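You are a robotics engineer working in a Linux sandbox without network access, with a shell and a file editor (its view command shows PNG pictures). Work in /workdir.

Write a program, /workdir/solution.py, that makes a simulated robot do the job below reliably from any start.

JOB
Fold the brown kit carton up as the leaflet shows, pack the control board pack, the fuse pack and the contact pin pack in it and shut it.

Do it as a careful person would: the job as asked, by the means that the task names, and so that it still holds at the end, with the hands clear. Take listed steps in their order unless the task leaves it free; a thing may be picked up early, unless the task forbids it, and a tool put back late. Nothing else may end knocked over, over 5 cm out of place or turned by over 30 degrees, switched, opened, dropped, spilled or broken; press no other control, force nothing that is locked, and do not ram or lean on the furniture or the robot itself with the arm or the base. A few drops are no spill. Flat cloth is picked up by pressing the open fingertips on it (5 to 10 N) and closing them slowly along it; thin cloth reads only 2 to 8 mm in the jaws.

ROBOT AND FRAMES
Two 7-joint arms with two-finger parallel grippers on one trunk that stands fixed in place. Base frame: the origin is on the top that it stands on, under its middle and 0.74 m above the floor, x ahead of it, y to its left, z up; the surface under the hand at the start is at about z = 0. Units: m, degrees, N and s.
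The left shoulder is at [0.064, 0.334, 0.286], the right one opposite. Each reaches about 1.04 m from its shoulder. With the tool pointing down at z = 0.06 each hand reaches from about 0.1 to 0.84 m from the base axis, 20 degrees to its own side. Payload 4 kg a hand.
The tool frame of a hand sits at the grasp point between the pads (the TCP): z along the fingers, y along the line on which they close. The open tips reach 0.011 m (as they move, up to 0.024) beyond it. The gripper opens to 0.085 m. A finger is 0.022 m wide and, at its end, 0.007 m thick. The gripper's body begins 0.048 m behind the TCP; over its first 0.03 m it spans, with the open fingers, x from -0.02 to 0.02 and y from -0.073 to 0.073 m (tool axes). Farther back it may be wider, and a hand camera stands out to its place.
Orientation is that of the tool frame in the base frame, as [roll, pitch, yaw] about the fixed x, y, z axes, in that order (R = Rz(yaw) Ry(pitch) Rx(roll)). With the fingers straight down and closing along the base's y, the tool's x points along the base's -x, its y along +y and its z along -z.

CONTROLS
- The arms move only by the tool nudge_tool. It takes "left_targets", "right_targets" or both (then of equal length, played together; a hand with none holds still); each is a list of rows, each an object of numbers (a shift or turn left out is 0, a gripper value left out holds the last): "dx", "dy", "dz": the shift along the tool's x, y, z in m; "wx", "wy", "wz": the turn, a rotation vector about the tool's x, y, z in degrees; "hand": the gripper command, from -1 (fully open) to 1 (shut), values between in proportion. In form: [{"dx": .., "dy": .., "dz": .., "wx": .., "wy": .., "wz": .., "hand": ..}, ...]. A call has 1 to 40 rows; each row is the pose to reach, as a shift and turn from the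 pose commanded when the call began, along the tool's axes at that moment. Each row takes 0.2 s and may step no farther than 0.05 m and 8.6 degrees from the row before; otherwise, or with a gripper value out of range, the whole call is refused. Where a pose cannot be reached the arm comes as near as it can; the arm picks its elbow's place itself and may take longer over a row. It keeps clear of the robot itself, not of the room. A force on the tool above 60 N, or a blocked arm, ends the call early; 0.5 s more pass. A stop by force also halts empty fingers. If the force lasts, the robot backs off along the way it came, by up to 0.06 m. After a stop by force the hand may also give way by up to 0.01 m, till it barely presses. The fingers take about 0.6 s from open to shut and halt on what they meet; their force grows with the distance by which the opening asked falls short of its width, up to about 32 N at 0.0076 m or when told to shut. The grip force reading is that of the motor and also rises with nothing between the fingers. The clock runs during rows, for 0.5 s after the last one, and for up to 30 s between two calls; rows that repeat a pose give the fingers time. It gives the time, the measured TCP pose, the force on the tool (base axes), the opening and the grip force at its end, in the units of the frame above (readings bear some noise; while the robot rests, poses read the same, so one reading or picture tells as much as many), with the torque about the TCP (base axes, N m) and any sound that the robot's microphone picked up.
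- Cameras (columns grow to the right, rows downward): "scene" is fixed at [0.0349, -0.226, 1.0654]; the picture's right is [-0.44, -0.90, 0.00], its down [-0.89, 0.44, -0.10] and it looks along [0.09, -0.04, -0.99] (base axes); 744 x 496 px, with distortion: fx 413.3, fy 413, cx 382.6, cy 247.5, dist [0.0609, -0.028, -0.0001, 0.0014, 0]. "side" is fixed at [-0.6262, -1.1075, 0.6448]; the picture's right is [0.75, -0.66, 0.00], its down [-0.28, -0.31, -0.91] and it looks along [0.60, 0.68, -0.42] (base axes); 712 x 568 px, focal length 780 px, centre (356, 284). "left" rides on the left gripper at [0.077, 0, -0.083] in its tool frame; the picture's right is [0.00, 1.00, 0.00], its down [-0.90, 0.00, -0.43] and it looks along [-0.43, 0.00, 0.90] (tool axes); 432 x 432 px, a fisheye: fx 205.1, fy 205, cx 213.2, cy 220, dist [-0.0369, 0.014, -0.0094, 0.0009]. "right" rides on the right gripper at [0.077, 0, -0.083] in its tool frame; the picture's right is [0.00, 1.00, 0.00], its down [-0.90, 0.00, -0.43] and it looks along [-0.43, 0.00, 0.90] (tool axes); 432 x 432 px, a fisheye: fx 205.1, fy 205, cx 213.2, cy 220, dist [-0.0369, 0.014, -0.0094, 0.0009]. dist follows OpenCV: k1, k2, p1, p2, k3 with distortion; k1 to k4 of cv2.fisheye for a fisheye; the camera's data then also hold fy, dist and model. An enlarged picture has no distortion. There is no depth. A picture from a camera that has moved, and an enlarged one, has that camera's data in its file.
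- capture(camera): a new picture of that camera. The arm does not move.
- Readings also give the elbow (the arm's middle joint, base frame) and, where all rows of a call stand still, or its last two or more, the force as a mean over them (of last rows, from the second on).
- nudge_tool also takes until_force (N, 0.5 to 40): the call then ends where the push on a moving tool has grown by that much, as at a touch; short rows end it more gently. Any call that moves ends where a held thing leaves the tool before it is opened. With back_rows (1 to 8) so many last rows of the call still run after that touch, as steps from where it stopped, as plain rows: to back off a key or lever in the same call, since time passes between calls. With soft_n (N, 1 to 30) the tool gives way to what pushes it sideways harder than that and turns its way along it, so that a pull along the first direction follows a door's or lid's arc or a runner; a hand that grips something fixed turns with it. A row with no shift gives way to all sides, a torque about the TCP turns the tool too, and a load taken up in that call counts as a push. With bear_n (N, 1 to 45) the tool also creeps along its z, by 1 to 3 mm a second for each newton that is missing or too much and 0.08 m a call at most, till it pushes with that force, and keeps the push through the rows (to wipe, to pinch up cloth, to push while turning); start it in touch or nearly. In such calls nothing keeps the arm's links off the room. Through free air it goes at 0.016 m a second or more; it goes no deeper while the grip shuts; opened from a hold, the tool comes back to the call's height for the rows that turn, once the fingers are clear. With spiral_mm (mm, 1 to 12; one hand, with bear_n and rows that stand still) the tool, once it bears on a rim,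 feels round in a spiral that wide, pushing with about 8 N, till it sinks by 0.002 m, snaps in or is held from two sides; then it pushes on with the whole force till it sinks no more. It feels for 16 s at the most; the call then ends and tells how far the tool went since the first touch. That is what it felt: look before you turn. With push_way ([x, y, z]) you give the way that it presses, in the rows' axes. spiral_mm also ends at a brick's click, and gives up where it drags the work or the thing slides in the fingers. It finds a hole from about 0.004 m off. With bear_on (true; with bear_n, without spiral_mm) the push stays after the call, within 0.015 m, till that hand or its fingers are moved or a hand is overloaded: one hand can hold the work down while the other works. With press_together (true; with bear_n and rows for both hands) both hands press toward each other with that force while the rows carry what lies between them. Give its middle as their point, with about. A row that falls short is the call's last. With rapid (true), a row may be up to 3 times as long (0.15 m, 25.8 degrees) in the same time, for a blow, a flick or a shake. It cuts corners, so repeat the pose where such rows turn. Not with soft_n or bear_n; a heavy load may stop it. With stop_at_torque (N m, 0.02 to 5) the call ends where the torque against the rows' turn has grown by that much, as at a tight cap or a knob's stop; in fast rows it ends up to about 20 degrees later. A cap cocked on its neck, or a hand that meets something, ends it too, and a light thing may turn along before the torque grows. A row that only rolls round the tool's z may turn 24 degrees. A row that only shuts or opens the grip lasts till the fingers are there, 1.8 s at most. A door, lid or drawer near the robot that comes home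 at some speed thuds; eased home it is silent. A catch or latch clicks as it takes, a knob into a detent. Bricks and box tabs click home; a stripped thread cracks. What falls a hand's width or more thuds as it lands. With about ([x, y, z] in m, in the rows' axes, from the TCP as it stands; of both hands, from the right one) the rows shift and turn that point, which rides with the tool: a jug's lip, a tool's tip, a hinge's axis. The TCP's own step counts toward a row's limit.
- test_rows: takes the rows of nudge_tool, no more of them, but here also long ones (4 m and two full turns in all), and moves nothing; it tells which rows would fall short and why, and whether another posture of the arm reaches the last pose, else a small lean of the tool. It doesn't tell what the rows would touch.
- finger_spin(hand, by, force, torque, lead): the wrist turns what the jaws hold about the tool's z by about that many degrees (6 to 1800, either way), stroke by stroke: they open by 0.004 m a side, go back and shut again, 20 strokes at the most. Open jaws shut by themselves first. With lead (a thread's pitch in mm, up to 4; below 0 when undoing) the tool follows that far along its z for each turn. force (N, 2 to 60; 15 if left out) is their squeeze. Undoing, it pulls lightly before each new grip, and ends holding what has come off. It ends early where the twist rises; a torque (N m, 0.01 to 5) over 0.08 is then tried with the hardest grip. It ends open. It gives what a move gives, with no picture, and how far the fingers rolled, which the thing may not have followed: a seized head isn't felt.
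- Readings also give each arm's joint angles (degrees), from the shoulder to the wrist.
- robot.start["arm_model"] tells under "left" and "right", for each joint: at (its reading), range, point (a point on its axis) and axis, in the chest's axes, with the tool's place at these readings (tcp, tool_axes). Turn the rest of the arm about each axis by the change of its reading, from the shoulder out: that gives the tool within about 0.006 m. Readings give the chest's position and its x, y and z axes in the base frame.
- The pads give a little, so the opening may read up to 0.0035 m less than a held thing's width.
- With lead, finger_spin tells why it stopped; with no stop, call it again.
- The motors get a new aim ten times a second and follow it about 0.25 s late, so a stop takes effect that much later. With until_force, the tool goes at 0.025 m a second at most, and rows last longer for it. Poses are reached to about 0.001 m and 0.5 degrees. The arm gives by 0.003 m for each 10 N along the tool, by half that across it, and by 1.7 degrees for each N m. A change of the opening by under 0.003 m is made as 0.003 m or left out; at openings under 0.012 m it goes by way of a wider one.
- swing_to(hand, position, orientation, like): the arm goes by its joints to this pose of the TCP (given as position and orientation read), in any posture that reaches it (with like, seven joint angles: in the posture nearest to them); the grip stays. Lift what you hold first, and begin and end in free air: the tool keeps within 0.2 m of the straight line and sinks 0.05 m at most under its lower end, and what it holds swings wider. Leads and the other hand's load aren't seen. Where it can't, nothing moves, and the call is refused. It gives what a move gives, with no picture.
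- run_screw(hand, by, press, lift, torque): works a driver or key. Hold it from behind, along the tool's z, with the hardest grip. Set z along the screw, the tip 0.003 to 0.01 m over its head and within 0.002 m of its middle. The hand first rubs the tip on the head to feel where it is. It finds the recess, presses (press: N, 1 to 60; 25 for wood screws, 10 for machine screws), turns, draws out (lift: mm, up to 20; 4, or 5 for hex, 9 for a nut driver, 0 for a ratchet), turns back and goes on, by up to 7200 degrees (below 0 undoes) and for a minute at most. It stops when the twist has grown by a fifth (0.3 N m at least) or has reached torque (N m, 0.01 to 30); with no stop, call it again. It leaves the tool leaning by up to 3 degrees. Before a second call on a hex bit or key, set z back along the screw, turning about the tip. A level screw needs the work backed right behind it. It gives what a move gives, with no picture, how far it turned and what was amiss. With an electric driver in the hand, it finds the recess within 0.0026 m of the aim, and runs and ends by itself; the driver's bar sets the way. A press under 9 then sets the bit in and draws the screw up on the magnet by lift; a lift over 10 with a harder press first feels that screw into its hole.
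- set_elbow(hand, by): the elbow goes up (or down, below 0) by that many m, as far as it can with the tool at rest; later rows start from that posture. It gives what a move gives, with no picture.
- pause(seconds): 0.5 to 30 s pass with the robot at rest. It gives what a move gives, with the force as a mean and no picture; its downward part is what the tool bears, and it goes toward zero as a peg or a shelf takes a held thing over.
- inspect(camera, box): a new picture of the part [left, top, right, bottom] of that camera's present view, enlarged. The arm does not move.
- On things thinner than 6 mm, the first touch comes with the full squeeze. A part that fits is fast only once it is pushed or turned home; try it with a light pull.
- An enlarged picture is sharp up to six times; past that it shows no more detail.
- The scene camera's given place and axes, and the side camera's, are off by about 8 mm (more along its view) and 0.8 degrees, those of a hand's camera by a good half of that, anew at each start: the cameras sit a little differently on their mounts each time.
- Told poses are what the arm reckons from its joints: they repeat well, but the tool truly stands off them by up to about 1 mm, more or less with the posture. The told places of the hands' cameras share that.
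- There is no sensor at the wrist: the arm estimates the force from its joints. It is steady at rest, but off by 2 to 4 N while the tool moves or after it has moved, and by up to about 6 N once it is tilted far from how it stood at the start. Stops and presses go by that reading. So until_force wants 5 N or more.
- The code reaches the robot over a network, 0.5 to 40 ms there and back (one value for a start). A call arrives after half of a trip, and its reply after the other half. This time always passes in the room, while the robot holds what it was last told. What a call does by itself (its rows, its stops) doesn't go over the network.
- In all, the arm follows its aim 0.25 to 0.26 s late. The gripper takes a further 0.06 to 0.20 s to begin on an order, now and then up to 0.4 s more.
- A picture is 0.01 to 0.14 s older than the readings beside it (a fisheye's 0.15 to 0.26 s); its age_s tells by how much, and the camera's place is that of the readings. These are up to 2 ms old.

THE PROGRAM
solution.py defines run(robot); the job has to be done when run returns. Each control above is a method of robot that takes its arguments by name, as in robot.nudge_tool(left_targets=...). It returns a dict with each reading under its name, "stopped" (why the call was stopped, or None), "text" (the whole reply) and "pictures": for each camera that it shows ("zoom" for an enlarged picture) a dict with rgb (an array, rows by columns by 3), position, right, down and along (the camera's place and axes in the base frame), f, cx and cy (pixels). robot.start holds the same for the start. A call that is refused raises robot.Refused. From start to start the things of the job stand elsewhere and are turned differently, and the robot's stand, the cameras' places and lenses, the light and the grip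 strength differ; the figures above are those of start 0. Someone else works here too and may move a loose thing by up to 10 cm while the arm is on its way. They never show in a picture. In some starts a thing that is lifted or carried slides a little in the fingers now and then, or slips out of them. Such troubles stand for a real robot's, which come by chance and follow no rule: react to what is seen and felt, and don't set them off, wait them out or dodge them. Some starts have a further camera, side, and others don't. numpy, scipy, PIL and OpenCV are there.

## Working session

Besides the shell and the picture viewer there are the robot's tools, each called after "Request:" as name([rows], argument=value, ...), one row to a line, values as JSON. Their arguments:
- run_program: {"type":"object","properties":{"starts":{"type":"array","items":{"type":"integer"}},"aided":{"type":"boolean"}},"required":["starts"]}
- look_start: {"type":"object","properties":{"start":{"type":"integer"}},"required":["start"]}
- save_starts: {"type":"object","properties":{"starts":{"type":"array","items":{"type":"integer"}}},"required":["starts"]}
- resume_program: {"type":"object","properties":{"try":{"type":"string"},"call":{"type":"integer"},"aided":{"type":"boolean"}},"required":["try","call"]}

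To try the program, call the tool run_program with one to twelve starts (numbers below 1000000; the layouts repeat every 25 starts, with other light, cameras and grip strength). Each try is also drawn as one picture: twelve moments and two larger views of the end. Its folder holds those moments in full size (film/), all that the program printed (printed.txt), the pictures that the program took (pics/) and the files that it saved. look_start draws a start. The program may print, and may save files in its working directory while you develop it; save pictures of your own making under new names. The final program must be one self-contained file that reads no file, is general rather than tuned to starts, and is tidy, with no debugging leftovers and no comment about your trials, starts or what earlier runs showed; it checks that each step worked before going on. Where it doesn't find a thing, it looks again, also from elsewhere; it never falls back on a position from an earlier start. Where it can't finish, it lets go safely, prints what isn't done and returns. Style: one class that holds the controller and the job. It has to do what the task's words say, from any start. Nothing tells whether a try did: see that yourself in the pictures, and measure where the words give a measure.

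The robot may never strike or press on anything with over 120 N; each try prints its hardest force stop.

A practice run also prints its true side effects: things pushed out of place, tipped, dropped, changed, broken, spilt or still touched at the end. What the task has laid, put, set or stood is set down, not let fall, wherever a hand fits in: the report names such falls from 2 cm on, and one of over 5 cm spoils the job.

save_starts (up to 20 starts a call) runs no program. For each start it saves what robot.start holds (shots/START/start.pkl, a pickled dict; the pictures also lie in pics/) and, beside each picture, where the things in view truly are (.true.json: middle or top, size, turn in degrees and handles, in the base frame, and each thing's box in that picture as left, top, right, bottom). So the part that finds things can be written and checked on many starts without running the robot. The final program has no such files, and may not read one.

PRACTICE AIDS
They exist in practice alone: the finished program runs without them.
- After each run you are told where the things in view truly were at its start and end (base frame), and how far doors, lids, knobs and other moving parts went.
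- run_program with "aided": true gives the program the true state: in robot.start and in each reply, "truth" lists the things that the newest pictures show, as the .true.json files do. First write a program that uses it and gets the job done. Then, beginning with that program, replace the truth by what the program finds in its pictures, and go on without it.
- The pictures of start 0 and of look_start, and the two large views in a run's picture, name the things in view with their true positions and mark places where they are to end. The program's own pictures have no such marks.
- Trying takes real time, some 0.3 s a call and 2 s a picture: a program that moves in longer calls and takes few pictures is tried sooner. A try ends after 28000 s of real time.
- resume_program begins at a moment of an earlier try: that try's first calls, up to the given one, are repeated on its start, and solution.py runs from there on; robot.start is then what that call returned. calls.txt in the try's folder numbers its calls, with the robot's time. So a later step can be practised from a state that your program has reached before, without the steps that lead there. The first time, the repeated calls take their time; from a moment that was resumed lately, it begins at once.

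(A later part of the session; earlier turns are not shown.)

```bash
cd /workdir/dev; sed -n 1,28p p2_vision.py; sed -n 140,430p p2_vision.py
```

```text
    # ------------------------------------------------------------------ pictures

    def view_of(self, camera, picture):
        """Sorts a picture's pixels by colour, once the camera's cast, which the table shows, is taken out."""
        red, green, blue = cv2.split(cv2.GaussianBlur(picture["rgb"].astype(np.float32), (0, 0), 0.6) + 4)
        reddish, bluish = np.log(red / green), np.log(blue / green)
        table = (reddish < -0.17) & (np.abs(bluish) < 0.2) & (green > 45)
        if table.sum() > 3000:
            table &= reddish < np.sort(reddish[table])[1500] + 0.17
            self.casts[camera] = (np.median(reddish[table]) + 0.38, np.median(bluish[table]) - 0.02, np.median(green[table]))
        to_red, to_blue, light = self.casts.get(camera, (0.0, 0.0, 115.0))
        reddish, bluish = reddish - to_red, bluish - to_blue
        kinds = np.select(
            [green < 0.22 * light, (reddish > 0.14) & (bluish > -0.06), (reddish < -0.25) & (bluish < -0.17),
             (reddish < -0.12) & (bluish > 0.19), reddish < np.where(green > 0.4 * light, -0.2, -0.3),
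             ((reddish > 0.06) | (red > 245)) & (bluish < -0.19) & (bluish > -1.1),
             (np.abs(reddish) < 0.12) & (np.abs(bluish) < 0.16) & (green > 1.1 * light)],
            [UNKNOWN, PINK, GREEN, BLUE, TABLE, BROWN, WHITE], UNKNOWN).astype(np.uint8)
        pose = frame(np.column_stack([picture[axis] for axis in ("right", "down", "along")]), picture["position"])
        lens = {key: picture[key] for key in ("f", "fy", "cx", "cy", "dist", "model") if key in picture}
        view = View(camera, pose, lens, picture["rgb"].astype(np.float32), kinds)
        balls = np.concatenate([self.mounts, *(np.column_stack([self.balls_now(hand), RADII]) for hand in HANDS)])
        offsets, robot = balls[:, :3] - pose[:3, 3], np.zeros_like(kinds)
        for pixel, depth, radius in zip(self.pixels(view, balls[:, :3]), offsets @ pose[:3, 2], balls[:, 3]):
            if depth > 0.12:
                cv2.circle(robot, np.clip(pixel, -2000, 2000).astype(int), int(lens["f"] * (radius + 0.02) / depth), 1, -1)
        kinds[(kinds == WHITE) & (robot > 0)] = BY_ARM
        return view
    def find_leaflet(self, views, seeds, yaw):
        """The leaflet is white with brown drawings. Gives its pose, near one of the seeds and this yaw, and a score."""
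        views = [view._replace(kinds=view.kinds * ~cv2.dilate(self.cover(view, self.carton, self.angles)[0], None, iterations=4).astype(bool))
                 for view in views]

        def probes(margin):
            inner, outer = (LEAFLET + way * margin * np.sign(LEAFLET.mean(0) - LEAFLET) * (0.5, 1, 1) for way in (1, -1))
            outer[:2] = LEAFLET[:2] + margin * np.array([(-1, -1, 0), (-1, 1, 0)])
            return [(fill(LEAFLET, 0.05), {WHITE: 0.6, BROWN: 2, TABLE: -2}), (border(outer, 0.02), {TABLE: 2, WHITE: -1}),
                    (border(inner, 0.02), {WHITE: 1, BY_ARM: 0.5, BROWN: -1, TABLE: -2})]

        pose, score = self.search(views, probes(0.012), seeds, yaw + np.arange(-40, 41, 10), 0.03)
        return self.search(views, probes(0.003), pose[None, :3, 3], turn_between(np.eye(4), pose) + np.array([-4, 0, 4]), 0.016)[0], score

    def track_leaflet(self, last):
        """Looks for the leaflet between where it should be and where it was last seen."""
        front = apply(self.leaflet, (-0.05, 0, 0))
        views = self.look_from(HANDS, front, range(0, 360, 45), 0.33) + self.look("scene")
        seeds = np.array([apply(pose, (x, y, 0)) for pose in poses_between(self.leaflet, last, 5) for x, y in product((-0.03, 0, 0.03), repeat=2)])
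        self.leaflet = self.find_leaflet(views, seeds, turn_between(np.eye(4), self.leaflet))[0]
        self.update_obstacles()

    def map_table(self, views):
        """Finds the table, the leaflet on it, which faces the carton, and the wall behind that.

        Where the table is not seen bare and nothing known lies on it, it is taken to bear something low.
        """
        bare = np.zeros(MAP.shape[:2], bool)
        for view in views:
            near = np.linalg.norm(MAP[..., :2] - view.pose[:2, 3], axis=-1) < 2.2 * view.pose[2, 3]
            bare |= (distance_in(distance_in(near & (self.kinds_at(view, MAP) == TABLE)) < 0.012) < 0.012)
        corners = np.round(cv2.boxPoints(cv2.minAreaRect(np.argwhere(bare)[:, ::-1].astype(np.float32)))).astype(np.int32)
        self.inland = distance_in(cv2.fillConvexPoly(np.zeros(bare.shape, np.uint8), corners, 1))

        places, scenes = MAP[::6, ::6][self.inland[::6, ::6] > 0.02], [view for view in views if view.camera == "scene"]
        sides = [(places[(way * (places - self.carton[:3, 3])[:, 0] > 0.08) & (self.inland[cells(places + (0.12 * way, 0, 0))] > 0)], 90 - 90 * way)
                 for way in (1, -1)]
        rough = max((self.find_leaflet(scenes, *side) for side in sides if len(side[0])), key=lambda found: found[1])[0]
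        self.leaflet = self.leaflet_home = self.find_leaflet(views, rough[None, :3, 3], turn_between(np.eye(4), rough))[0]
        corners, base = MAP[0, 0] + CELL * np.pad(corners[:, ::-1], ((0, 0), (0, 1))), apply(self.leaflet, LEAFLET_BASE)
        back = max(unit(corners - np.roll(corners, 1, axis=0)), key=lambda way: way @ self.leaflet[:3, 0])
        self.wall = (back, (np.concatenate([corners, base]) @ back).max())

        known = distance_to(np.concatenate([self.carton_points(), base, *(self.pack_points(name) for name in self.packs)])) < 0.025
        taken = distance_in(distance_in(~bare & ~known & (self.inland > 0.01)) < 0.012) < 0.012
        self.open = np.minimum(distance_in(~taken), distance_to(base))
        self.clutter = MAP[::2, ::2][(taken & (MAP[..., 0] > 0.14))[::2, ::2]] + 0.02 * UP
        self.update_obstacles()

    # ------------------------------------------------------------------ following the carton

    def cover(self, view, pose, angles):
        """The pixels that the carton covers in a view; and there the outlines of each panel's two faces."""
        faces = np.array([-UP, UP])[:, None] * CARD / 2
        points = np.concatenate([apply(pose @ panel_pose(name, angles), outline + faces) for name, outline in OUTLINES.items()], axis=1)
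        outlines = np.split(self.pixels(view, points), np.cumsum([len(outline) for outline in OUTLINES.values()])[:-1], axis=1)
        covered = np.zeros(view.kinds.shape, np.uint8)
        for face in (face for both in outlines for face in both):
            cv2.fillPoly(covered, [np.round(16 * np.clip(face, -2000, 2000)).astype(np.int32)], 1, shift=4)
        return covered, outlines

    def mismatch(self, views, angles=None):
        """Table seen where the carton should be and card that sticks out beyond it, as a share of the card seen on it."""
        right = wrong = 0.0
        for view in views:
            covered = self.cover(view, self.carton, angles or self.angles)[0]
            count, patches = cv2.connectedComponents((view.kinds == BROWN).astype(np.uint8))
            on_carton = np.bincount(patches[covered > 0], minlength=count)
            on_carton[0] = 0
            beside = cv2.dilate(covered, None, iterations=25) > cv2.dilate(covered, None, iterations=2)
            table = cv2.erode(covered & (view.kinds == TABLE), None)
            weight = 1 / (covered.sum() + 3000)
            right += weight * on_carton.sum()
            wrong += weight * (table.sum() + (on_carton[patches[beside]] > 20).sum())
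        return (wrong + 0.001) / (right + 0.001)

    def edges(self, view, pose, angles, reach):
        """Pairs points of the carton's silhouette with the nearest change from card to background within `reach` m.

        For each: its panel's number, its place in the blank, the way outward in the picture and the pixel of the change.
        """
        covered, outlines = self.cover(view, pose, angles)
        runs = np.concatenate([np.roll(both[0], -1, axis=0) - np.roll(both[0], 1, axis=0) for both in outlines])
        straight = np.concatenate([np.linalg.norm(np.diff(unit(np.diff([np.roll(outline, k, axis=0) for k in (-1, 0, 1)], axis=0)), axis=0)[0],
                                                  axis=1) < 0.05 for outline in OUTLINES.values()])
        usable = np.tile(straight & (np.linalg.norm(runs, axis=1) > 1.5), 2)
        normal = unit(np.concatenate([runs, -runs])[usable, ::-1] * (1, -1))
        panel = np.tile(np.repeat(np.arange(len(outlines)), [both.shape[1] for both in outlines]), 2)[usable]
        place = np.tile(np.concatenate(list(OUTLINES.values())), (2, 1))[usable]
        lower, upper = np.tile(np.concatenate(outlines, axis=1), (1, 2, 1))[:, usable]
        face = np.sign(((upper - lower) * normal).sum(1))[:, None]
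        pixel, place = np.where(face > 0, upper, lower), place + face * CARD / 2 * UP
        outer = ~sample(covered, pixel[:, None] + np.array([1.6, 3, 5])[:, None] * normal[:, None]).any(1)
        if not outer.any():
            return panel[:0], place[:0], normal[:0], pixel[:0]
        panel, place, normal, pixel = panel[outer], place[outer], normal[outer], pixel[outer]
        along = np.arange(-36, 36.1, 0.5)
        kinds = sample(view.kinds, pixel[:, None] + along[:, None] * normal[:, None])
        card, ground = kinds == BROWN, (kinds == TABLE) | (kinds == WHITE)
        scale = view.lens["f"] / np.linalg.norm(apply(pose, place * (1, 0.5, 1)) - view.pose[:3, 3], axis=1)
        good = (card & np.roll(card, 4, axis=1) & ~np.roll(card, -1, axis=1) & np.roll(ground, -6, axis=1) & np.roll(ground, -9, axis=1)
                & (np.abs(along) < np.clip(reach * scale + 1, 2, 29)[:, None]))
        found = good.any(1)
        panel, place, normal = panel[found], place[found], normal[found]
        pixel = pixel[found] + (along[np.where(good[found], np.abs(along), np.inf).argmin(1), None] + 0.5) * normal
        for _ in range(2 * found.any()):
            colours = sample(view.colours, pixel[:, None] + np.linspace(-3, 3, 13)[:, None] * normal[:, None])
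            inside, outside = unit(colours[:, :2].mean(1) + 1), colours[:, -2:].mean(1)
            apart_from_card = outside - inside * (outside * inside).sum(1, keepdims=True)
            share = np.einsum("nkc,nc->nk", colours[:, 2:-2], apart_from_card) / ((apart_from_card ** 2).sum(1, keepdims=True) + 1)
            pixel = pixel + 4.5 * np.clip(0.5 - share.mean(1, keepdims=True), -0.4, 0.4) * normal
        return panel, place, normal, pixel

    def fit(self, views, reaches, doubts, calibrate=False):
        """Adjusts the carton's pose and angles, and if asked the cameras' errors, to the edges in these views.

        `doubts` tells by how many degrees an angle may be off. Gives how many edge points agree.
        """
        cameras = list(self.camera_errors) if calibrate else []
        spread = np.r_[0.02, 0.02, 6, [doubts.get(name, 2.5 if abs(self.angles.get(name, 0)) > 5 else 0.5) for name in PANELS],
                       [0.005, 0.005, 0.007, 0.011, 0.011, 0.011] * len(cameras)]

        def unpack(values):
            values = values * spread
            angles = {name: self.angles.get(name, 0) + change for name, change in zip(PANELS, values[3:])}
            errors = {camera: self.camera_errors[camera] + change for camera, change in zip(cameras, values[3 + len(PANELS):].reshape(-1, 6))}
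            return shifted(self.carton, *values[:3]), angles, errors

        def misses(values):
            pose, angles, errors = unpack(values)
            poses = np.array([pose @ panel_pose(name, angles) for name in PANELS])
            return np.concatenate([((self.pixels(view, np.einsum("nij,nj->ni", poses[panel, :3, :3], place) + poses[panel, :3, 3],
                                                 errors.get(view.camera)) - pixel) * normal).sum(1)
                                   for view, (panel, place, normal, pixel) in zip(views, pairs)])

        values, told = np.zeros(len(spread)), dict(self.camera_errors)
        for reach in reaches:
            pose, angles, errors = unpack(values)
            self.camera_errors = {**told, **errors}
            pairs = [self.edges(view, pose, angles, reach) for view in views]
            self.camera_errors = told
            miss = misses(values)
            effect = np.column_stack([(misses(values + 0.01 * step) - miss) / 0.01 for step in np.eye(len(values))])
            change = np.zeros(len(values))
            for _ in range(8):
                weight = 0.25 / (1 + ((miss + effect @ change) / max(0.7, 200 * reach)) ** 2)
                change = -np.linalg.solve(effect.T @ (weight[:, None] * effect) + np.eye(len(values)), effect.T @ (weight * miss) + values)
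            values = values + change
        agreeing = int((np.abs(misses(values)) < 1.5).sum())
        self.carton, self.angles, errors = unpack(values)
        self.camera_errors = {**told, **errors}
        return agreeing

    def align(self, views, pose, angles):
        """Fits the carton's pose to the views, from this guess and with these angles. Gives the mismatch, the pose and the angles."""
        self.carton = pose
        for _ in range(4):
            last, self.angles = self.carton, angles
            self.fit(views, (0.02, 0.012), {})
            if apart(self.carton, last) < 0.003:
                break
        self.angles = angles
        return self.mismatch(views), self.carton, angles

    def guess_lid(self, views):
        """Back wall and lid may have sprung to any angles, and in a picture the one can make up for the other."""
        before = self.carton
        mismatch, pose, angles = self.align(views, before, self.angles)
        sprung = [{**angles, "back": back, "lid": lid, "flap": 55} for back, lid in product(range(-1, 90, 8), range(-28, 80, 8))]
        guesses = [(0.6 * mismatch, pose, angles)]
        for start in (before, pose):
            self.carton = start
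            guesses.append(self.align(views, start, min(sprung, key=partial(self.mismatch, views))))
        _, self.carton, self.angles = min(guesses, key=lambda guess: guess[0])

    def follow(self, views, folded):
        """Brings the carton's pose up to date, with the creases that were just folded. Tells whether the views bear it out."""
        before = (self.carton, self.angles)
        angles = self.align(views, *before)[2]
        for name in folded:
            def doubt(angle):
                return self.mismatch(views, {**angles, name: angle}) + abs(angle - angles[name]) / 9000

            self.angles = {**self.angles, name: min([angles[name], *range(-32, max(0, int(angles[name])) + 5, 6)], key=doubt)}
        agreeing = self.fit(views, (0.012, 0.006, 0.003, 0.002), dict.fromkeys(folded, 7))
        but_one = [self.mismatch(views[:k] + views[k + 1:]) for k in range(len(views)) if len(views) > 2]
        if agreeing > 25 and (self.mismatch(views) < 0.04 or min(but_one, default=1) < 0.008):
            return True
        self.carton, self.angles = before
        return False

    def track(self, folded=()):
        """Looks where the carton is now; if the hands' cameras do not show that, with more and from farther away.

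        How far an open lid stands up can only be seen from afar.
        """
        expected, views = self.angles, self.look(*HANDS)
        seen = self.follow(views, folded)
        if not seen:
            views += self.look("scene")
            seen = self.follow(views, folded) or self.find_carton(views, 60) and self.follow(views, folded)
        if not seen or "lid" in folded and self.angles["lid"] < 80:
            self.angles, views = expected, self.look_from_afar()
            if not seen and not self.find_carton(views, 60):
                raise Stuck("the carton is not to be seen")
            if "lid" in folded:
                self.guess_lid(views)
            if not self.follow(views, folded) and not self.follow(views, [name for name in PANELS if self.angles.get(name, 0) > 5]):
                raise Stuck("the carton does not look as it should")
        self.update_obstacles()

    # ------------------------------------------------------------------ the first look

    def clear_view(self):
        """Takes both arms out to their sides."""
        self.unpin()
        for hand in HANDS:
            self.park(hand, np.tile([0.3, 0.0, 0.5], (1, len(RADII), 1)))

    def look_from_afar(self):
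        self.clear_view()
        return self.look(*self.camera_errors)

    def look_from(self, hands, target, yaws, height):
        """Takes a hand's camera to where it looks at the target, and gives what it sees."""
        moves = []
        for hand, yaw, lean, x, y in product(hands, yaws, (0, 18, -18), (-0.06, 0, 0.06, 0.14), (-0.1, 0, 0.1)):
            closing = turn(UP, yaw)[:, 1]
            step = Step(frame(tool_axes(closing, lean * np.cross(closing, UP)), (target[0] + x, target[1] + y, height)), self.aim[hand].width)
            eye, way = apply(step.pose, (0.077, 0, -0.083)), step.pose[:3, :3] @ (-0.2, 0, 1)
            moves.append(Move(hand, [step], (np.linalg.norm(eye - way * eye[2] / way[2] - target) / 0.1) ** 2, None))
        for plan in self.lone_plans(moves, -0.015)[:2]:
            self.make_way(plan)
            if self.travel(plan.move.hand, plan.joints[0]):
                return self.look(plan.move.hand)
        return []

    def calibrate(self):
        """The flat blank, seen from all round, tells how each camera sits. Gives the views; none if the blank was moved."""
        scene = self.look("scene")
        if not self.find_carton(scene):
            return []
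        by_scene, close = self.carton, []
        for hand in HANDS:
            for yaw, height in ((0, 0.13), (90, 0.2), (180, 0.13), (270, 0.2)):
                close += self.look_from([hand], self.at(0, 0.04), (yaw, yaw - 25, yaw + 25), height)
        self.clear_view()
        scene += self.look("scene")
        self.fit(scene[1:], (0.02, 0.008, 0.004), {})
        if np.abs(self.carton - by_scene)[:3, 3].max() > 0.004 or self.mismatch(scene) > 0.15 or not self.find_carton(close):
            return []
        self.camera_errors["scene"] = self.camera_errors["scene"] + np.r_[(self.carton - by_scene)[:3, 3] @ scene[0].pose[:3, :3], 0, 0, 0]
        self.fit(scene + close, (0.015, 0.008, 0.004, 0.003, 0.002), {}, calibrate=True)
        self.angles = dict.fromkeys(PANELS, 0.0)
        return scene + close if self.mismatch(close) < 0.04 else []

    def survey(self):
        views = [self.view_of("scene", self.robot.start["pictures"]["scene"])]
        self.find_carton(views)
        self.map_table(views)
        self.play({hand: [moved(self.aim[hand], 0.05 * UP)] for hand in HANDS})
        self.clear_view()
        views += self.look("scene")
        self.find_carton(views[1:])
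        self.map_table(views)
        for _ in range(3):
            more = self.calibrate()
            if more:
                if self.across[0] < 0:
                    self.carton = self.carton @ np.diag([-1, 1, 1, 1])
                for hand, y in zip(HANDS, (0.4, -0.5)):
                    more += self.look_from([hand], np.array([0.3, y, 0]), range(0, 360, 45), 0.36)
                for name in PACKS:
                    self.find_pack(name, views + more)
                return self.map_table(views + more)
        raise Stuck("the flat carton is not to be seen")
```

```bash
cd /workdir/dev; sed -n 1,345p p3_job.py
```

```text
    # ------------------------------------------------------------------ the carton's frame

    def at(self, u, v, height=CARD / 2):
        return apply(self.carton, (u, v, height - CARD / 2))

    @property
    def across(self):
        return self.carton[:3, 0]

    @property
    def lengthwise(self):
        return self.carton[:3, 1]

    def crease(self, name, offset=0.0):
        """A point of a panel's crease, the way outward and the way up from it when unfolded."""
        panel = PANELS[name]
        pose = self.carton @ panel_pose(panel.parent, self.angles)
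        return apply(pose, panel.crease + offset * np.abs(np.cross(panel.way, UP))), pose[:3, :3] @ panel.way, pose[:3, 2]

    def closings(self):
        return self.across, -self.across, self.lengthwise, -self.lengthwise

    def slanted(self, axes, degrees):
        """These tool axes with the wrist leaning across the carton, to its far side."""
        return turn(np.cross(UP, self.across), degrees) @ axes

    # ------------------------------------------------------------------ pinning the carton down

    def pins(self, *spots):
        """Shut fingertips bear on the flat card at one of these spots (u, v, cost), if the table is under it."""
        moves, spots = [], [spot for spot in spots if self.inland[cells(self.at(*spot[:2]))] > 0.02]
        leans = [np.zeros(3)] + [size * turn(UP, bearing) @ self.across for size in (16, 30) for bearing in range(0, 360, 45)]
        for closing, lean in product(self.closings(), leans):
            axes = tool_axes(closing, lean)
            for (u, v, cost), hand in product(spots, HANDS):
                down = tip_at(self.at(u, v, CARD) - tip_corner(axes, -UP), axes)
                moves.append(Move(hand, [moved(down, 0.085 * UP), down], cost + (np.linalg.norm(lean) / 45) ** 2, (u, v, 0.014)))
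        return moves

    def rim_pins(self, places):
        """The fingertips, leaning outward, bear on the outer edge of the rim and leave the opening free."""
        moves, out = [], -self.lengthwise
        for u, hand, closing, lean, slant in product(places, HANDS, self.closings()[:2], (28, 36), (0, 14, 26)):
            axes = self.slanted(tool_axes(closing, lean * out), slant)
            down = self.corner_at(self.at(u, -0.072, 0.0555 + FINGER_THICK * abs(axes[2, 1])), axes)
            moves.append(Move(hand, [moved(down, 0.05 * UP), down], (slant / 25) ** 2 - lean / 50, (u, -0.078, 0.008)))
        return moves

    def corner_at(self, point, axes):
        """Shut fingertips that lean out over the front wall, with the middle of their upper edge at this point."""
        edge = max((FINGER_WIDTH / 2 * axes[:, 0], FINGER_THICK * axes[:, 1]), key=lambda half: abs(unit(half) @ self.lengthwise))
        return tip_at(point - edge * np.sign(edge @ self.lengthwise), axes)

    def pin(self, move):
        """Feels for the card, then bears on it by aiming so much below it."""
        hand, down, depth = move.hand, self.corrected(move.steps[-1]), move.tag[2]
        self.play({hand: [moved(down, 0.016 * UP)]}, 0.025)
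        self.pinning = (hand, move.tag)
        met = self.play({hand: [moved(down, -0.006 * UP)]}, 0.005, until_force=32)
        early = self.lag(hand)[2] - 0.006
        if not (met and abs(early) < 0.0045 and self.play({hand: [moved(down, (early - depth) * UP)]}, 0.005)
                and self.lag(hand)[2] > depth / 2):
            self.unpin()
            raise Stuck("a fingertip did not come down on the card")

    def unpin(self):
        if self.pinning:
            hand, self.pinning = self.pinning[0], None
            self.rise(hand)

    def rise(self, hand, height=0.09):
        now = self.aim[hand]
        self.play({hand: [moved(now, max(0.015, height - tip_of(now)[2]) * UP)]}, 0.025)

    def pair(self, fold, without=()):
        """The best way for both arms to make a fold: (cost, the working arm's plan, the pinning arm's plan).

        There is no plan for the pinning arm if it can stay as it is.
        """
        best = (np.inf, None, None)
        for work in fold.works(fold.name) if self.mount_gap(apply(self.carton, self.swept(fold.after))) > 0 else ():
            self.update_obstacles((*without, *work.moving))
            moves = [move._replace(cost=move.cost * (1 + 2 * self.setbacks)) for move in work.moves]
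            plans = [plan for plan in self.plans(moves) if plan.cost < best[0] - 0.5]
            self.update_obstacles(without)
            if plans and self.pinning and any(self.pinning[1] == pin.tag for pin in work.pins):
                holder = self.balls_now(self.pinning[0])
                cost, plan = self.best_beside(plans, OTHER[self.pinning[0]], [holder], best[0])
                if plan and self.clearance(holder, 0.005, work.by_rim) > 0:
                    best = (cost, plan, None)
            if plans and best[0] > plans[0].cost + 1:
                hands = {OTHER[plan.move.hand] for plan in plans}
                fresh = self.best_pair(plans, self.plans([pin for pin in work.pins if pin.hand in hands], 0.005, work.by_rim))
                best = fresh if fresh[0] < best[0] - 0.5 else best
        self.update_obstacles()
        return best

    def stage(self, plan, pin):
        """Pins the carton and brings the other hand to the start of its move. Tells whether all is ready for it."""
        self.planned = self.carton
        if pin:
            self.unpin()
            self.take_up(pin, plan)
            self.track()
            if apart(self.carton, self.planned) > 0.015:
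                return False
            self.pin(pin.move)
        elif not self.travel(plan.move.hand, plan.joints[0], plan.move.steps[0].width):
            return False
        self.track()
        return bool(self.pinning) and apart(self.carton, self.planned) < 0.015

    def corrected(self, step):
        """A planned step, moved along with what the carton has moved since."""
        return Step(self.carton @ np.linalg.inv(self.planned) @ step.pose, step.width)

    def perform(self, hand, strokes, shift=0.0):
        for stroke in strokes:
            self.do(hand, Stroke(*stroke), shift)

    def do(self, hand, stroke, shift=0.0):
        if not self.play({hand: [moved(self.corrected(step), shift) for step in stroke.steps]}, stroke.pace):
            raise Stuck("a hand was stopped on its way")
        if stroke.hold:
            self.note(self.robot.pause(seconds=stroke.hold))

    # ------------------------------------------------------------------ folding a panel that lies flat

    def nose_at(self, point, out, axes):
        """The shut fingertips with their lower front edge at this point, facing against `out`."""
        corner = tip_corner(axes, -out - UP)
        return tip_at(point - corner - UP * (tip_corner(axes, -UP)[2] - corner[2]), axes)

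    def lift_grips(self, out, fair_lean=20):
        """Ways to hold the shut fingers against a cut edge, with what each costs."""
        along = np.cross(out, UP)
        for sign, lean in product((1, -1), (4, 14, 24)):
            yield tool_axes(sign * along, -lean * out), (lean / fair_lean) ** 2
            for slant in (0, -10, 10):
                yield tool_axes(sign * out, slant * along - lean * out), (lean / fair_lean) ** 2 + 3 + abs(slant) / 10

    def lift_strokes(self, crease, out, length, axes, gap=0.009):
        """The fingertips bear on a panel's cut edge and lift it a little by friction; then they bear on it anew."""
        def nose(radius, degrees):
            return self.nose_at(crease + turn(np.cross(out, UP), degrees) @ (radius * out - 0.002 * UP), out, axes)

        down, touch = nose(length + gap, 0), nose(length - 0.008, 0)
        short = [nose(length - 0.009, a) for a in np.linspace(5, 31, 6)]
        return [([moved(down, 0.09 * UP), moved(down, 0.012 * UP)], 0.025), ([down, touch], 0.005), (short, 0.006, 3),
                ([moved(short[-1], 0.024 * out), moved(down, 0.008 * UP), down, nose(length - 0.005, 0)], 0.008)]

    def lift(self, name, move):
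        """Plays a move that begins with lift strokes. A flat panel's edge is found by feel, and must come along."""
        hand, (approach, touch, short, again, *rest) = move.hand, move.tag
        out = self.carton[:3, :3] @ PANELS[name].way
        self.perform(hand, [approach])
        if self.angles.get(name, 0) > 12:
            return self.perform(hand, [(again.steps[2:], again.pace), *rest])
        self.perform(hand, [(touch.steps[:1], 0.005)], -0.0025 * UP)
        ground = self.lag(hand)[2] - 0.003 if self.lag(hand)[2] > 0.001 else 0.0
        for wanted, height in ((0.0055, 0), (0.006, 0.0013), (0.0065, -0.0005), (0.005, 0.002), (0.0075, 0.0005)):
            shift = (ground + height) * UP
            self.perform(hand, [touch], shift)
            for _ in range(3):
                missing = wanted - self.lag(hand) @ out
                if abs(missing) < 0.001:
                    break
                shift = shift - 1.2 * missing * out
                self.perform(hand, [(touch.steps[-1:], 0.005)], shift)
            self.perform(hand, [short], shift)
            if self.lag(hand) @ out > 0.0025:
                return self.perform(hand, [again, *rest], shift)
            self.perform(hand, [(again.steps[:2], 0.02)], shift)
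        self.rise(hand)
        raise Stuck("the edge of a panel does not come up")

    def flat_work(self, name, length, angle, offset, spots):
        """Shut fingers carry a panel past upright and hold it there, so that it springs back to where it is wanted."""
        moves = []
        crease, out, up = self.crease(name, offset)
        points = [crease + turn(np.cross(out, up), a) @ ((length - 0.009) * out - CARD / 2 * up)
                  for a in np.linspace(6, angle, int(angle / 6))]
        for axes, cost in self.lift_grips(out):
            arc = [self.nose_at(point, out, axes) for point in points]
            back = arc[:int(len(arc) * 0.45):-2]
            strokes = self.lift_strokes(crease, out, length, axes) + [(arc, 0.008, 6), (back + [moved(back[-1], 0.06 * UP)], 0.02)]
            moves += [move_of(hand, strokes, 5 * abs(offset) + cost) for hand in HANDS]
        return Work(moves, self.pins(*spots), [other for other in PANELS if name in (other, PANELS[other].parent)])

    def side_works(self, name):
        sign = PANELS[name].way[0]
        return (self.flat_work(name, 0.048, 162, v, [(-sign * 0.02, v, 0), (-sign * 0.06, v, 0)]) for v in (0, -0.045, 0.045))

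    def wing_works(self, name):
        u = -PANELS[name].way[0] * 0.05
        return [self.flat_work(name, 0.040, 167, 0, [(u, 0.21, 0), (u, 0.18, 1), (u, 0.24, 1)])]

    def flap_works(self, name):
        return (self.flat_work(name, 0.0394, 102, u, [(u, 0.05, 0), (u, 0.15, 0), (u, 0, 0.3)]) for u in (0, -0.04, 0.04))

    # ------------------------------------------------------------------ the ears

    def ear_works(self, name):
        """Shut fingers sweep an ear round its upright crease, well past square, with their knuckles above the walls.

        Near square they rise and draw toward the crease, which keeps the ear's corner out of the slots in the floor.
        """
        moves, sweep = [], np.linspace(-56, 145, 21)
        places = np.column_stack([sweep, np.interp(sweep, (-56, 60, 112, 145), (0.02, 0.014, 0.018, 0.012)),
                                  np.interp(sweep, (-56, 0, 55, 112, 145), (0.042, 0.047, 0.046, 0.034, 0.042))])
        crease, out, up = self.crease(name)
        inward, side = unit(up * (1, 1, 0)), self.crease(PANELS[name].parent)[0]
        hinge = side + out * (out @ (crease - side)) - 0.0012 * inward
        leans = [np.zeros(3), 12 * inward, 12 * out, 22 * inward, 14 * (inward + out)]
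        for closing, lean in product(self.closings(), leans):
            if abs(closing @ inward) > 0.7 and lean @ inward < 10:      # the fingers' backs would push the side wall over
                continue
            axes = tool_axes(closing, lean)
            knuckle = 0.02 * abs(axes[2, 1]) + 0.012 * abs(axes[2, 0]) + 0.041 * (1 + axes[2, 2])

            def against(degrees, height, reach=0.042):
                fold = turn(np.cross(out, inward), degrees)
                push, height = fold @ inward, height + knuckle
                overhang = max(0.0, push @ axes[:, 2] / axes[2, 2]) * (0.046 - height)
                return tip_at(hinge + height * UP + reach * fold @ out - (CARD / 2 + overhang + tip_corner(axes, push) @ push) * push, axes)

            arc = [against(*place) for place in places]
            back = [against(*pair) for pair in np.linspace((130, 0.011), (70, 0.006), 5)]
            strokes = [([moved(arc[0], 0.08 * UP), arc[0]], 0.025), (arc, 0.015, 5), (back + [moved(back[-1], 0.08 * UP)], 0.02)]
            moves += [move_of(hand, strokes, (np.linalg.norm(lean) / 16) ** 2) for hand in HANDS]
        return [Work(moves, self.pins(*((u, v, 0) for u in (-0.03, 0.03) for v in (-0.045, 0.045)), (0, 0.1, 0.2), (0, -0.1, 0.2)))]

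    # ------------------------------------------------------------------ the front wall

    def front_pins(self):
        """A pin on the floor keeps the blank from buckling up."""
        return self.pins((0, 0, 0), (0, 0.045, 0.2), (0, 0.09, 1.5), (0, 0.15, 2))

    def inner_wall(self, wall, roll):
        """With the front wall and the roll at these angles: the inner wall's outer face at its crease,
        the way along it and the way out of it."""
        rim = np.interp(roll, (0, 20, 110, 180), (0, 10, 20, 65))
        pose = self.carton @ panel_pose("inner", {"front": wall, "rim": rim, "inner": roll - rim})
        return apply(pose, PANELS["inner"].crease - CARD / 2 * UP), -pose[:3, 1], -pose[:3, 2]

    def bend_works(self, _):
        """Shut fingers bend the inner wall's own crease. They bear toward it all the way, which spares the rim's."""
        moves, out = [], -self.lengthwise
        for hand, (axes, cost) in product(HANDS, self.lift_grips(out, 11)):
            arc = []
            for roll in np.linspace(14, 120, 21):
                crease, along, normal = self.inner_wall(0, roll)
                below = np.interp(roll, (45, 100, 135), (0.008, 0.014, 0.018))
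                arc.append(self.nose_at(crease + 0.04 * along + below * (axes[:, 2] if normal @ axes[:, 2] > 0 else -along), out, axes))
            back = arc[-2:8:-2]
            moves.append(move_of(hand, self.lift_strokes(self.at(0, -0.128), out, 0.0482, axes)
                                 + [(arc, 0.008, 2), (back + [moved(back[-1], 0.01 * out + 0.05 * UP)], 0.015)], cost))
        return [Work(moves, self.front_pins(), FRONT)]

    def pinch_works(self, _):
        """One open finger stands the inner wall up. Then the hand grips it, presses its crease on the table and bends it on."""
        moves, out, crease = [], -self.lengthwise, self.at(0, -0.131)
        for hand, sign, slant in product(HANDS, (1, -1), (0, -12, 12)):
            axes = tool_axes(sign * out, slant * self.across)

            def behind(degrees):
                return tip_at(crease + turn(np.cross(out, UP), degrees) @ (0.046 * out) - 0.028 * out - 0.011 * UP, axes, 0.06)

            def gripping(degrees, reach, width=0.0):
                fold = turn(np.cross(out, UP), degrees - 90)
                return tip_at(crease + fold @ (reach * UP), fold @ axes, width)

            start = moved(behind(24), 0.008 * out)
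            moves.append(move_of(hand, [
                ([moved(start, 0.07 * UP), start], 0.025), ([behind(a) for a in np.linspace(24, 84, 9)], 0.008),
                ([gripping(90, 0.028, 0.012)], 0.007), ([gripping(90, 0.028)], 0.01), ([gripping(90, 0.021), gripping(117, 0.014)], 0.003),
                ([gripping(117, 0.004)], 0.0006, 1), ([gripping(98, 0.02), gripping(80, 0.022)], 0.005), ([gripping(80, 0.022, 0.04)], 0.01),
                ([gripping(80, 0.09, 0.04)], 0.02)], (slant / 12) ** 2))
        return [Work(moves, self.front_pins(), FRONT)]

    def front_works(self, _):
        """Shut fingers lift the front wall by the corner that the bent inner wall makes, and stand it up against the ears."""
        moves = []
        crease, out, up = self.crease("front")
        points = [crease + turn(np.cross(out, up), a) @ (np.interp(a, (30, 80), (0.047, 0.038)) * out - CARD / 2 * up)
                  for a in np.linspace(6, 90, 15)]
        for hand, (axes, cost) in product(HANDS, self.lift_grips(out)):
            arc = [self.nose_at(point, out, axes) for point in points]
            back = arc[:5:-2]
            moves.append(move_of(hand, self.lift_strokes(crease, out, 0.056, axes, 0.045) + [
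                (arc, 0.008, 5), (back + [moved(back[-1], 0.02 * out), moved(back[-1], 0.02 * out + 0.07 * UP)], 0.02)], cost))
        return [Work(moves, self.front_pins(), FRONT)]

    def roll_works(self, _):
        """The shut fingertips bear on the inner wall close to its crease, draw the front wall upright by it and roll it
        over the ears. Then their knuckle bears on the rim while they push the wall home, so that its tabs enter the slots."""
        moves, out = [], -self.lengthwise
        rest = np.clip(self.angles["rim"] + self.angles["inner"], 70, 105)
        rising = np.linspace((min(self.angles["front"], 55) - 12, rest - 8, 0.012), (90, rest + 27, 0.014), 8)
        path = [*rising[:-1], *np.linspace(rising[-1], (90, 135, 0.028), 5)[:-1], *np.linspace((90, 135, 0.028), (90, 172, 0.036), 6)]
        for hand, sign, slant in product(HANDS, (1, -1), (0, -10, 10)):
            def leaning(degrees):
                return turn(np.cross(out, UP), degrees) @ tool_axes(sign * out, slant * self.across)

            def tips(*places):
                return [tip_at(self.at(0, v, height), leaning(lean)) for lean, v, height in places]

            arc, axes = [], leaning(4)
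            for wall, roll, reach in path:
                crease, along, normal = self.inner_wall(wall, roll)
                back = 0.004 * (normal + axes[:, 2]) + 0.0075 * np.clip(normal @ axes[:, 1] / 0.4, -1, 1) * axes[:, 1]
                arc.append(tip_at(crease + reach * along + back, axes))
            if self.angles["rim"] > 25:          # rolled before, the inner wall lies too flat to draw the front wall up by it
                arc[:8] = tips((4, -0.132, 0.026), (4, -0.114, 0.033), (4, -0.1, 0.038), (4, -0.0885, 0.04),
                               (4, -0.0875, 0.046), (4, -0.083, 0.0505), (4, -0.071, 0.052), (4, -0.054, 0.046))
            moves.append(move_of(hand, [
                ([moved(arc[0], 0.06 * UP), arc[0]], 0.025), (arc[:8], 0.006), (arc[8:], 0.005),
                (tips((4, -0.060, 0.015), (4, -0.065, 0.014), (4, -0.065, 0.001), (8, -0.068, 0.001), (8, -0.068, -0.004)), 0.003),
                (tips((8, -0.068, 0), (14, -0.074, 0)), 0.002), (tips((14, -0.074, -0.01)), 0.003),
                (tips((8, -0.062, 0.008), (8, -0.05, 0.022), (4, -0.05, 0.062), (0, -0.069, 0.062)), 0.02),
                (tips((0, -0.069, 0.035)), 0.005), (tips((0, -0.069, 0.1)), 0.02)], (slant / 12) ** 2))
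        return [Work(moves, self.front_pins(), FRONT)]

    def roll(self, _, move):
        """The rim gives slowly, so the knuckle bears on it longer and harder until the tabs click. The carton may creep meanwhile.

        Once they have clicked the wall is fast, even if a hand is stopped after that.
        """
        hand, (*rolling, slide, press, clear, seat, away) = move.hand, move.tag
        self.sounds.clear()
        try:
            self.perform(hand, rolling)
            self.angles = {**self.angles, "front": 90, "rim": 70, "inner": 100}
            for farther, deeper in product((0, 0.002, 0.005, 0.008), (0, 0.002, 0.004)):
                if farther and not deeper and not self.sounds:
                    self.follow(self.look(*HANDS), ())
                if not self.sounds and (not deeper or np.linalg.norm(self.state[hand + "_force"]) < 49):
                    self.perform(hand, [slide] * (not deeper) + [(press.steps, press.pace, 2)], -farther * self.lengthwise - deeper * UP)
            self.perform(hand, [clear, seat, away] if self.sounds else [clear, away])
        except Stuck:
            self.hands_off()
        if not self.sounds:
            self.angles = {**self.angles, "front": 48, "rim": 38, "inner": 72} if self.angles["front"] > 80 else self.angles
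            raise Stuck("the tabs of the front wall do not click into their slots")
```

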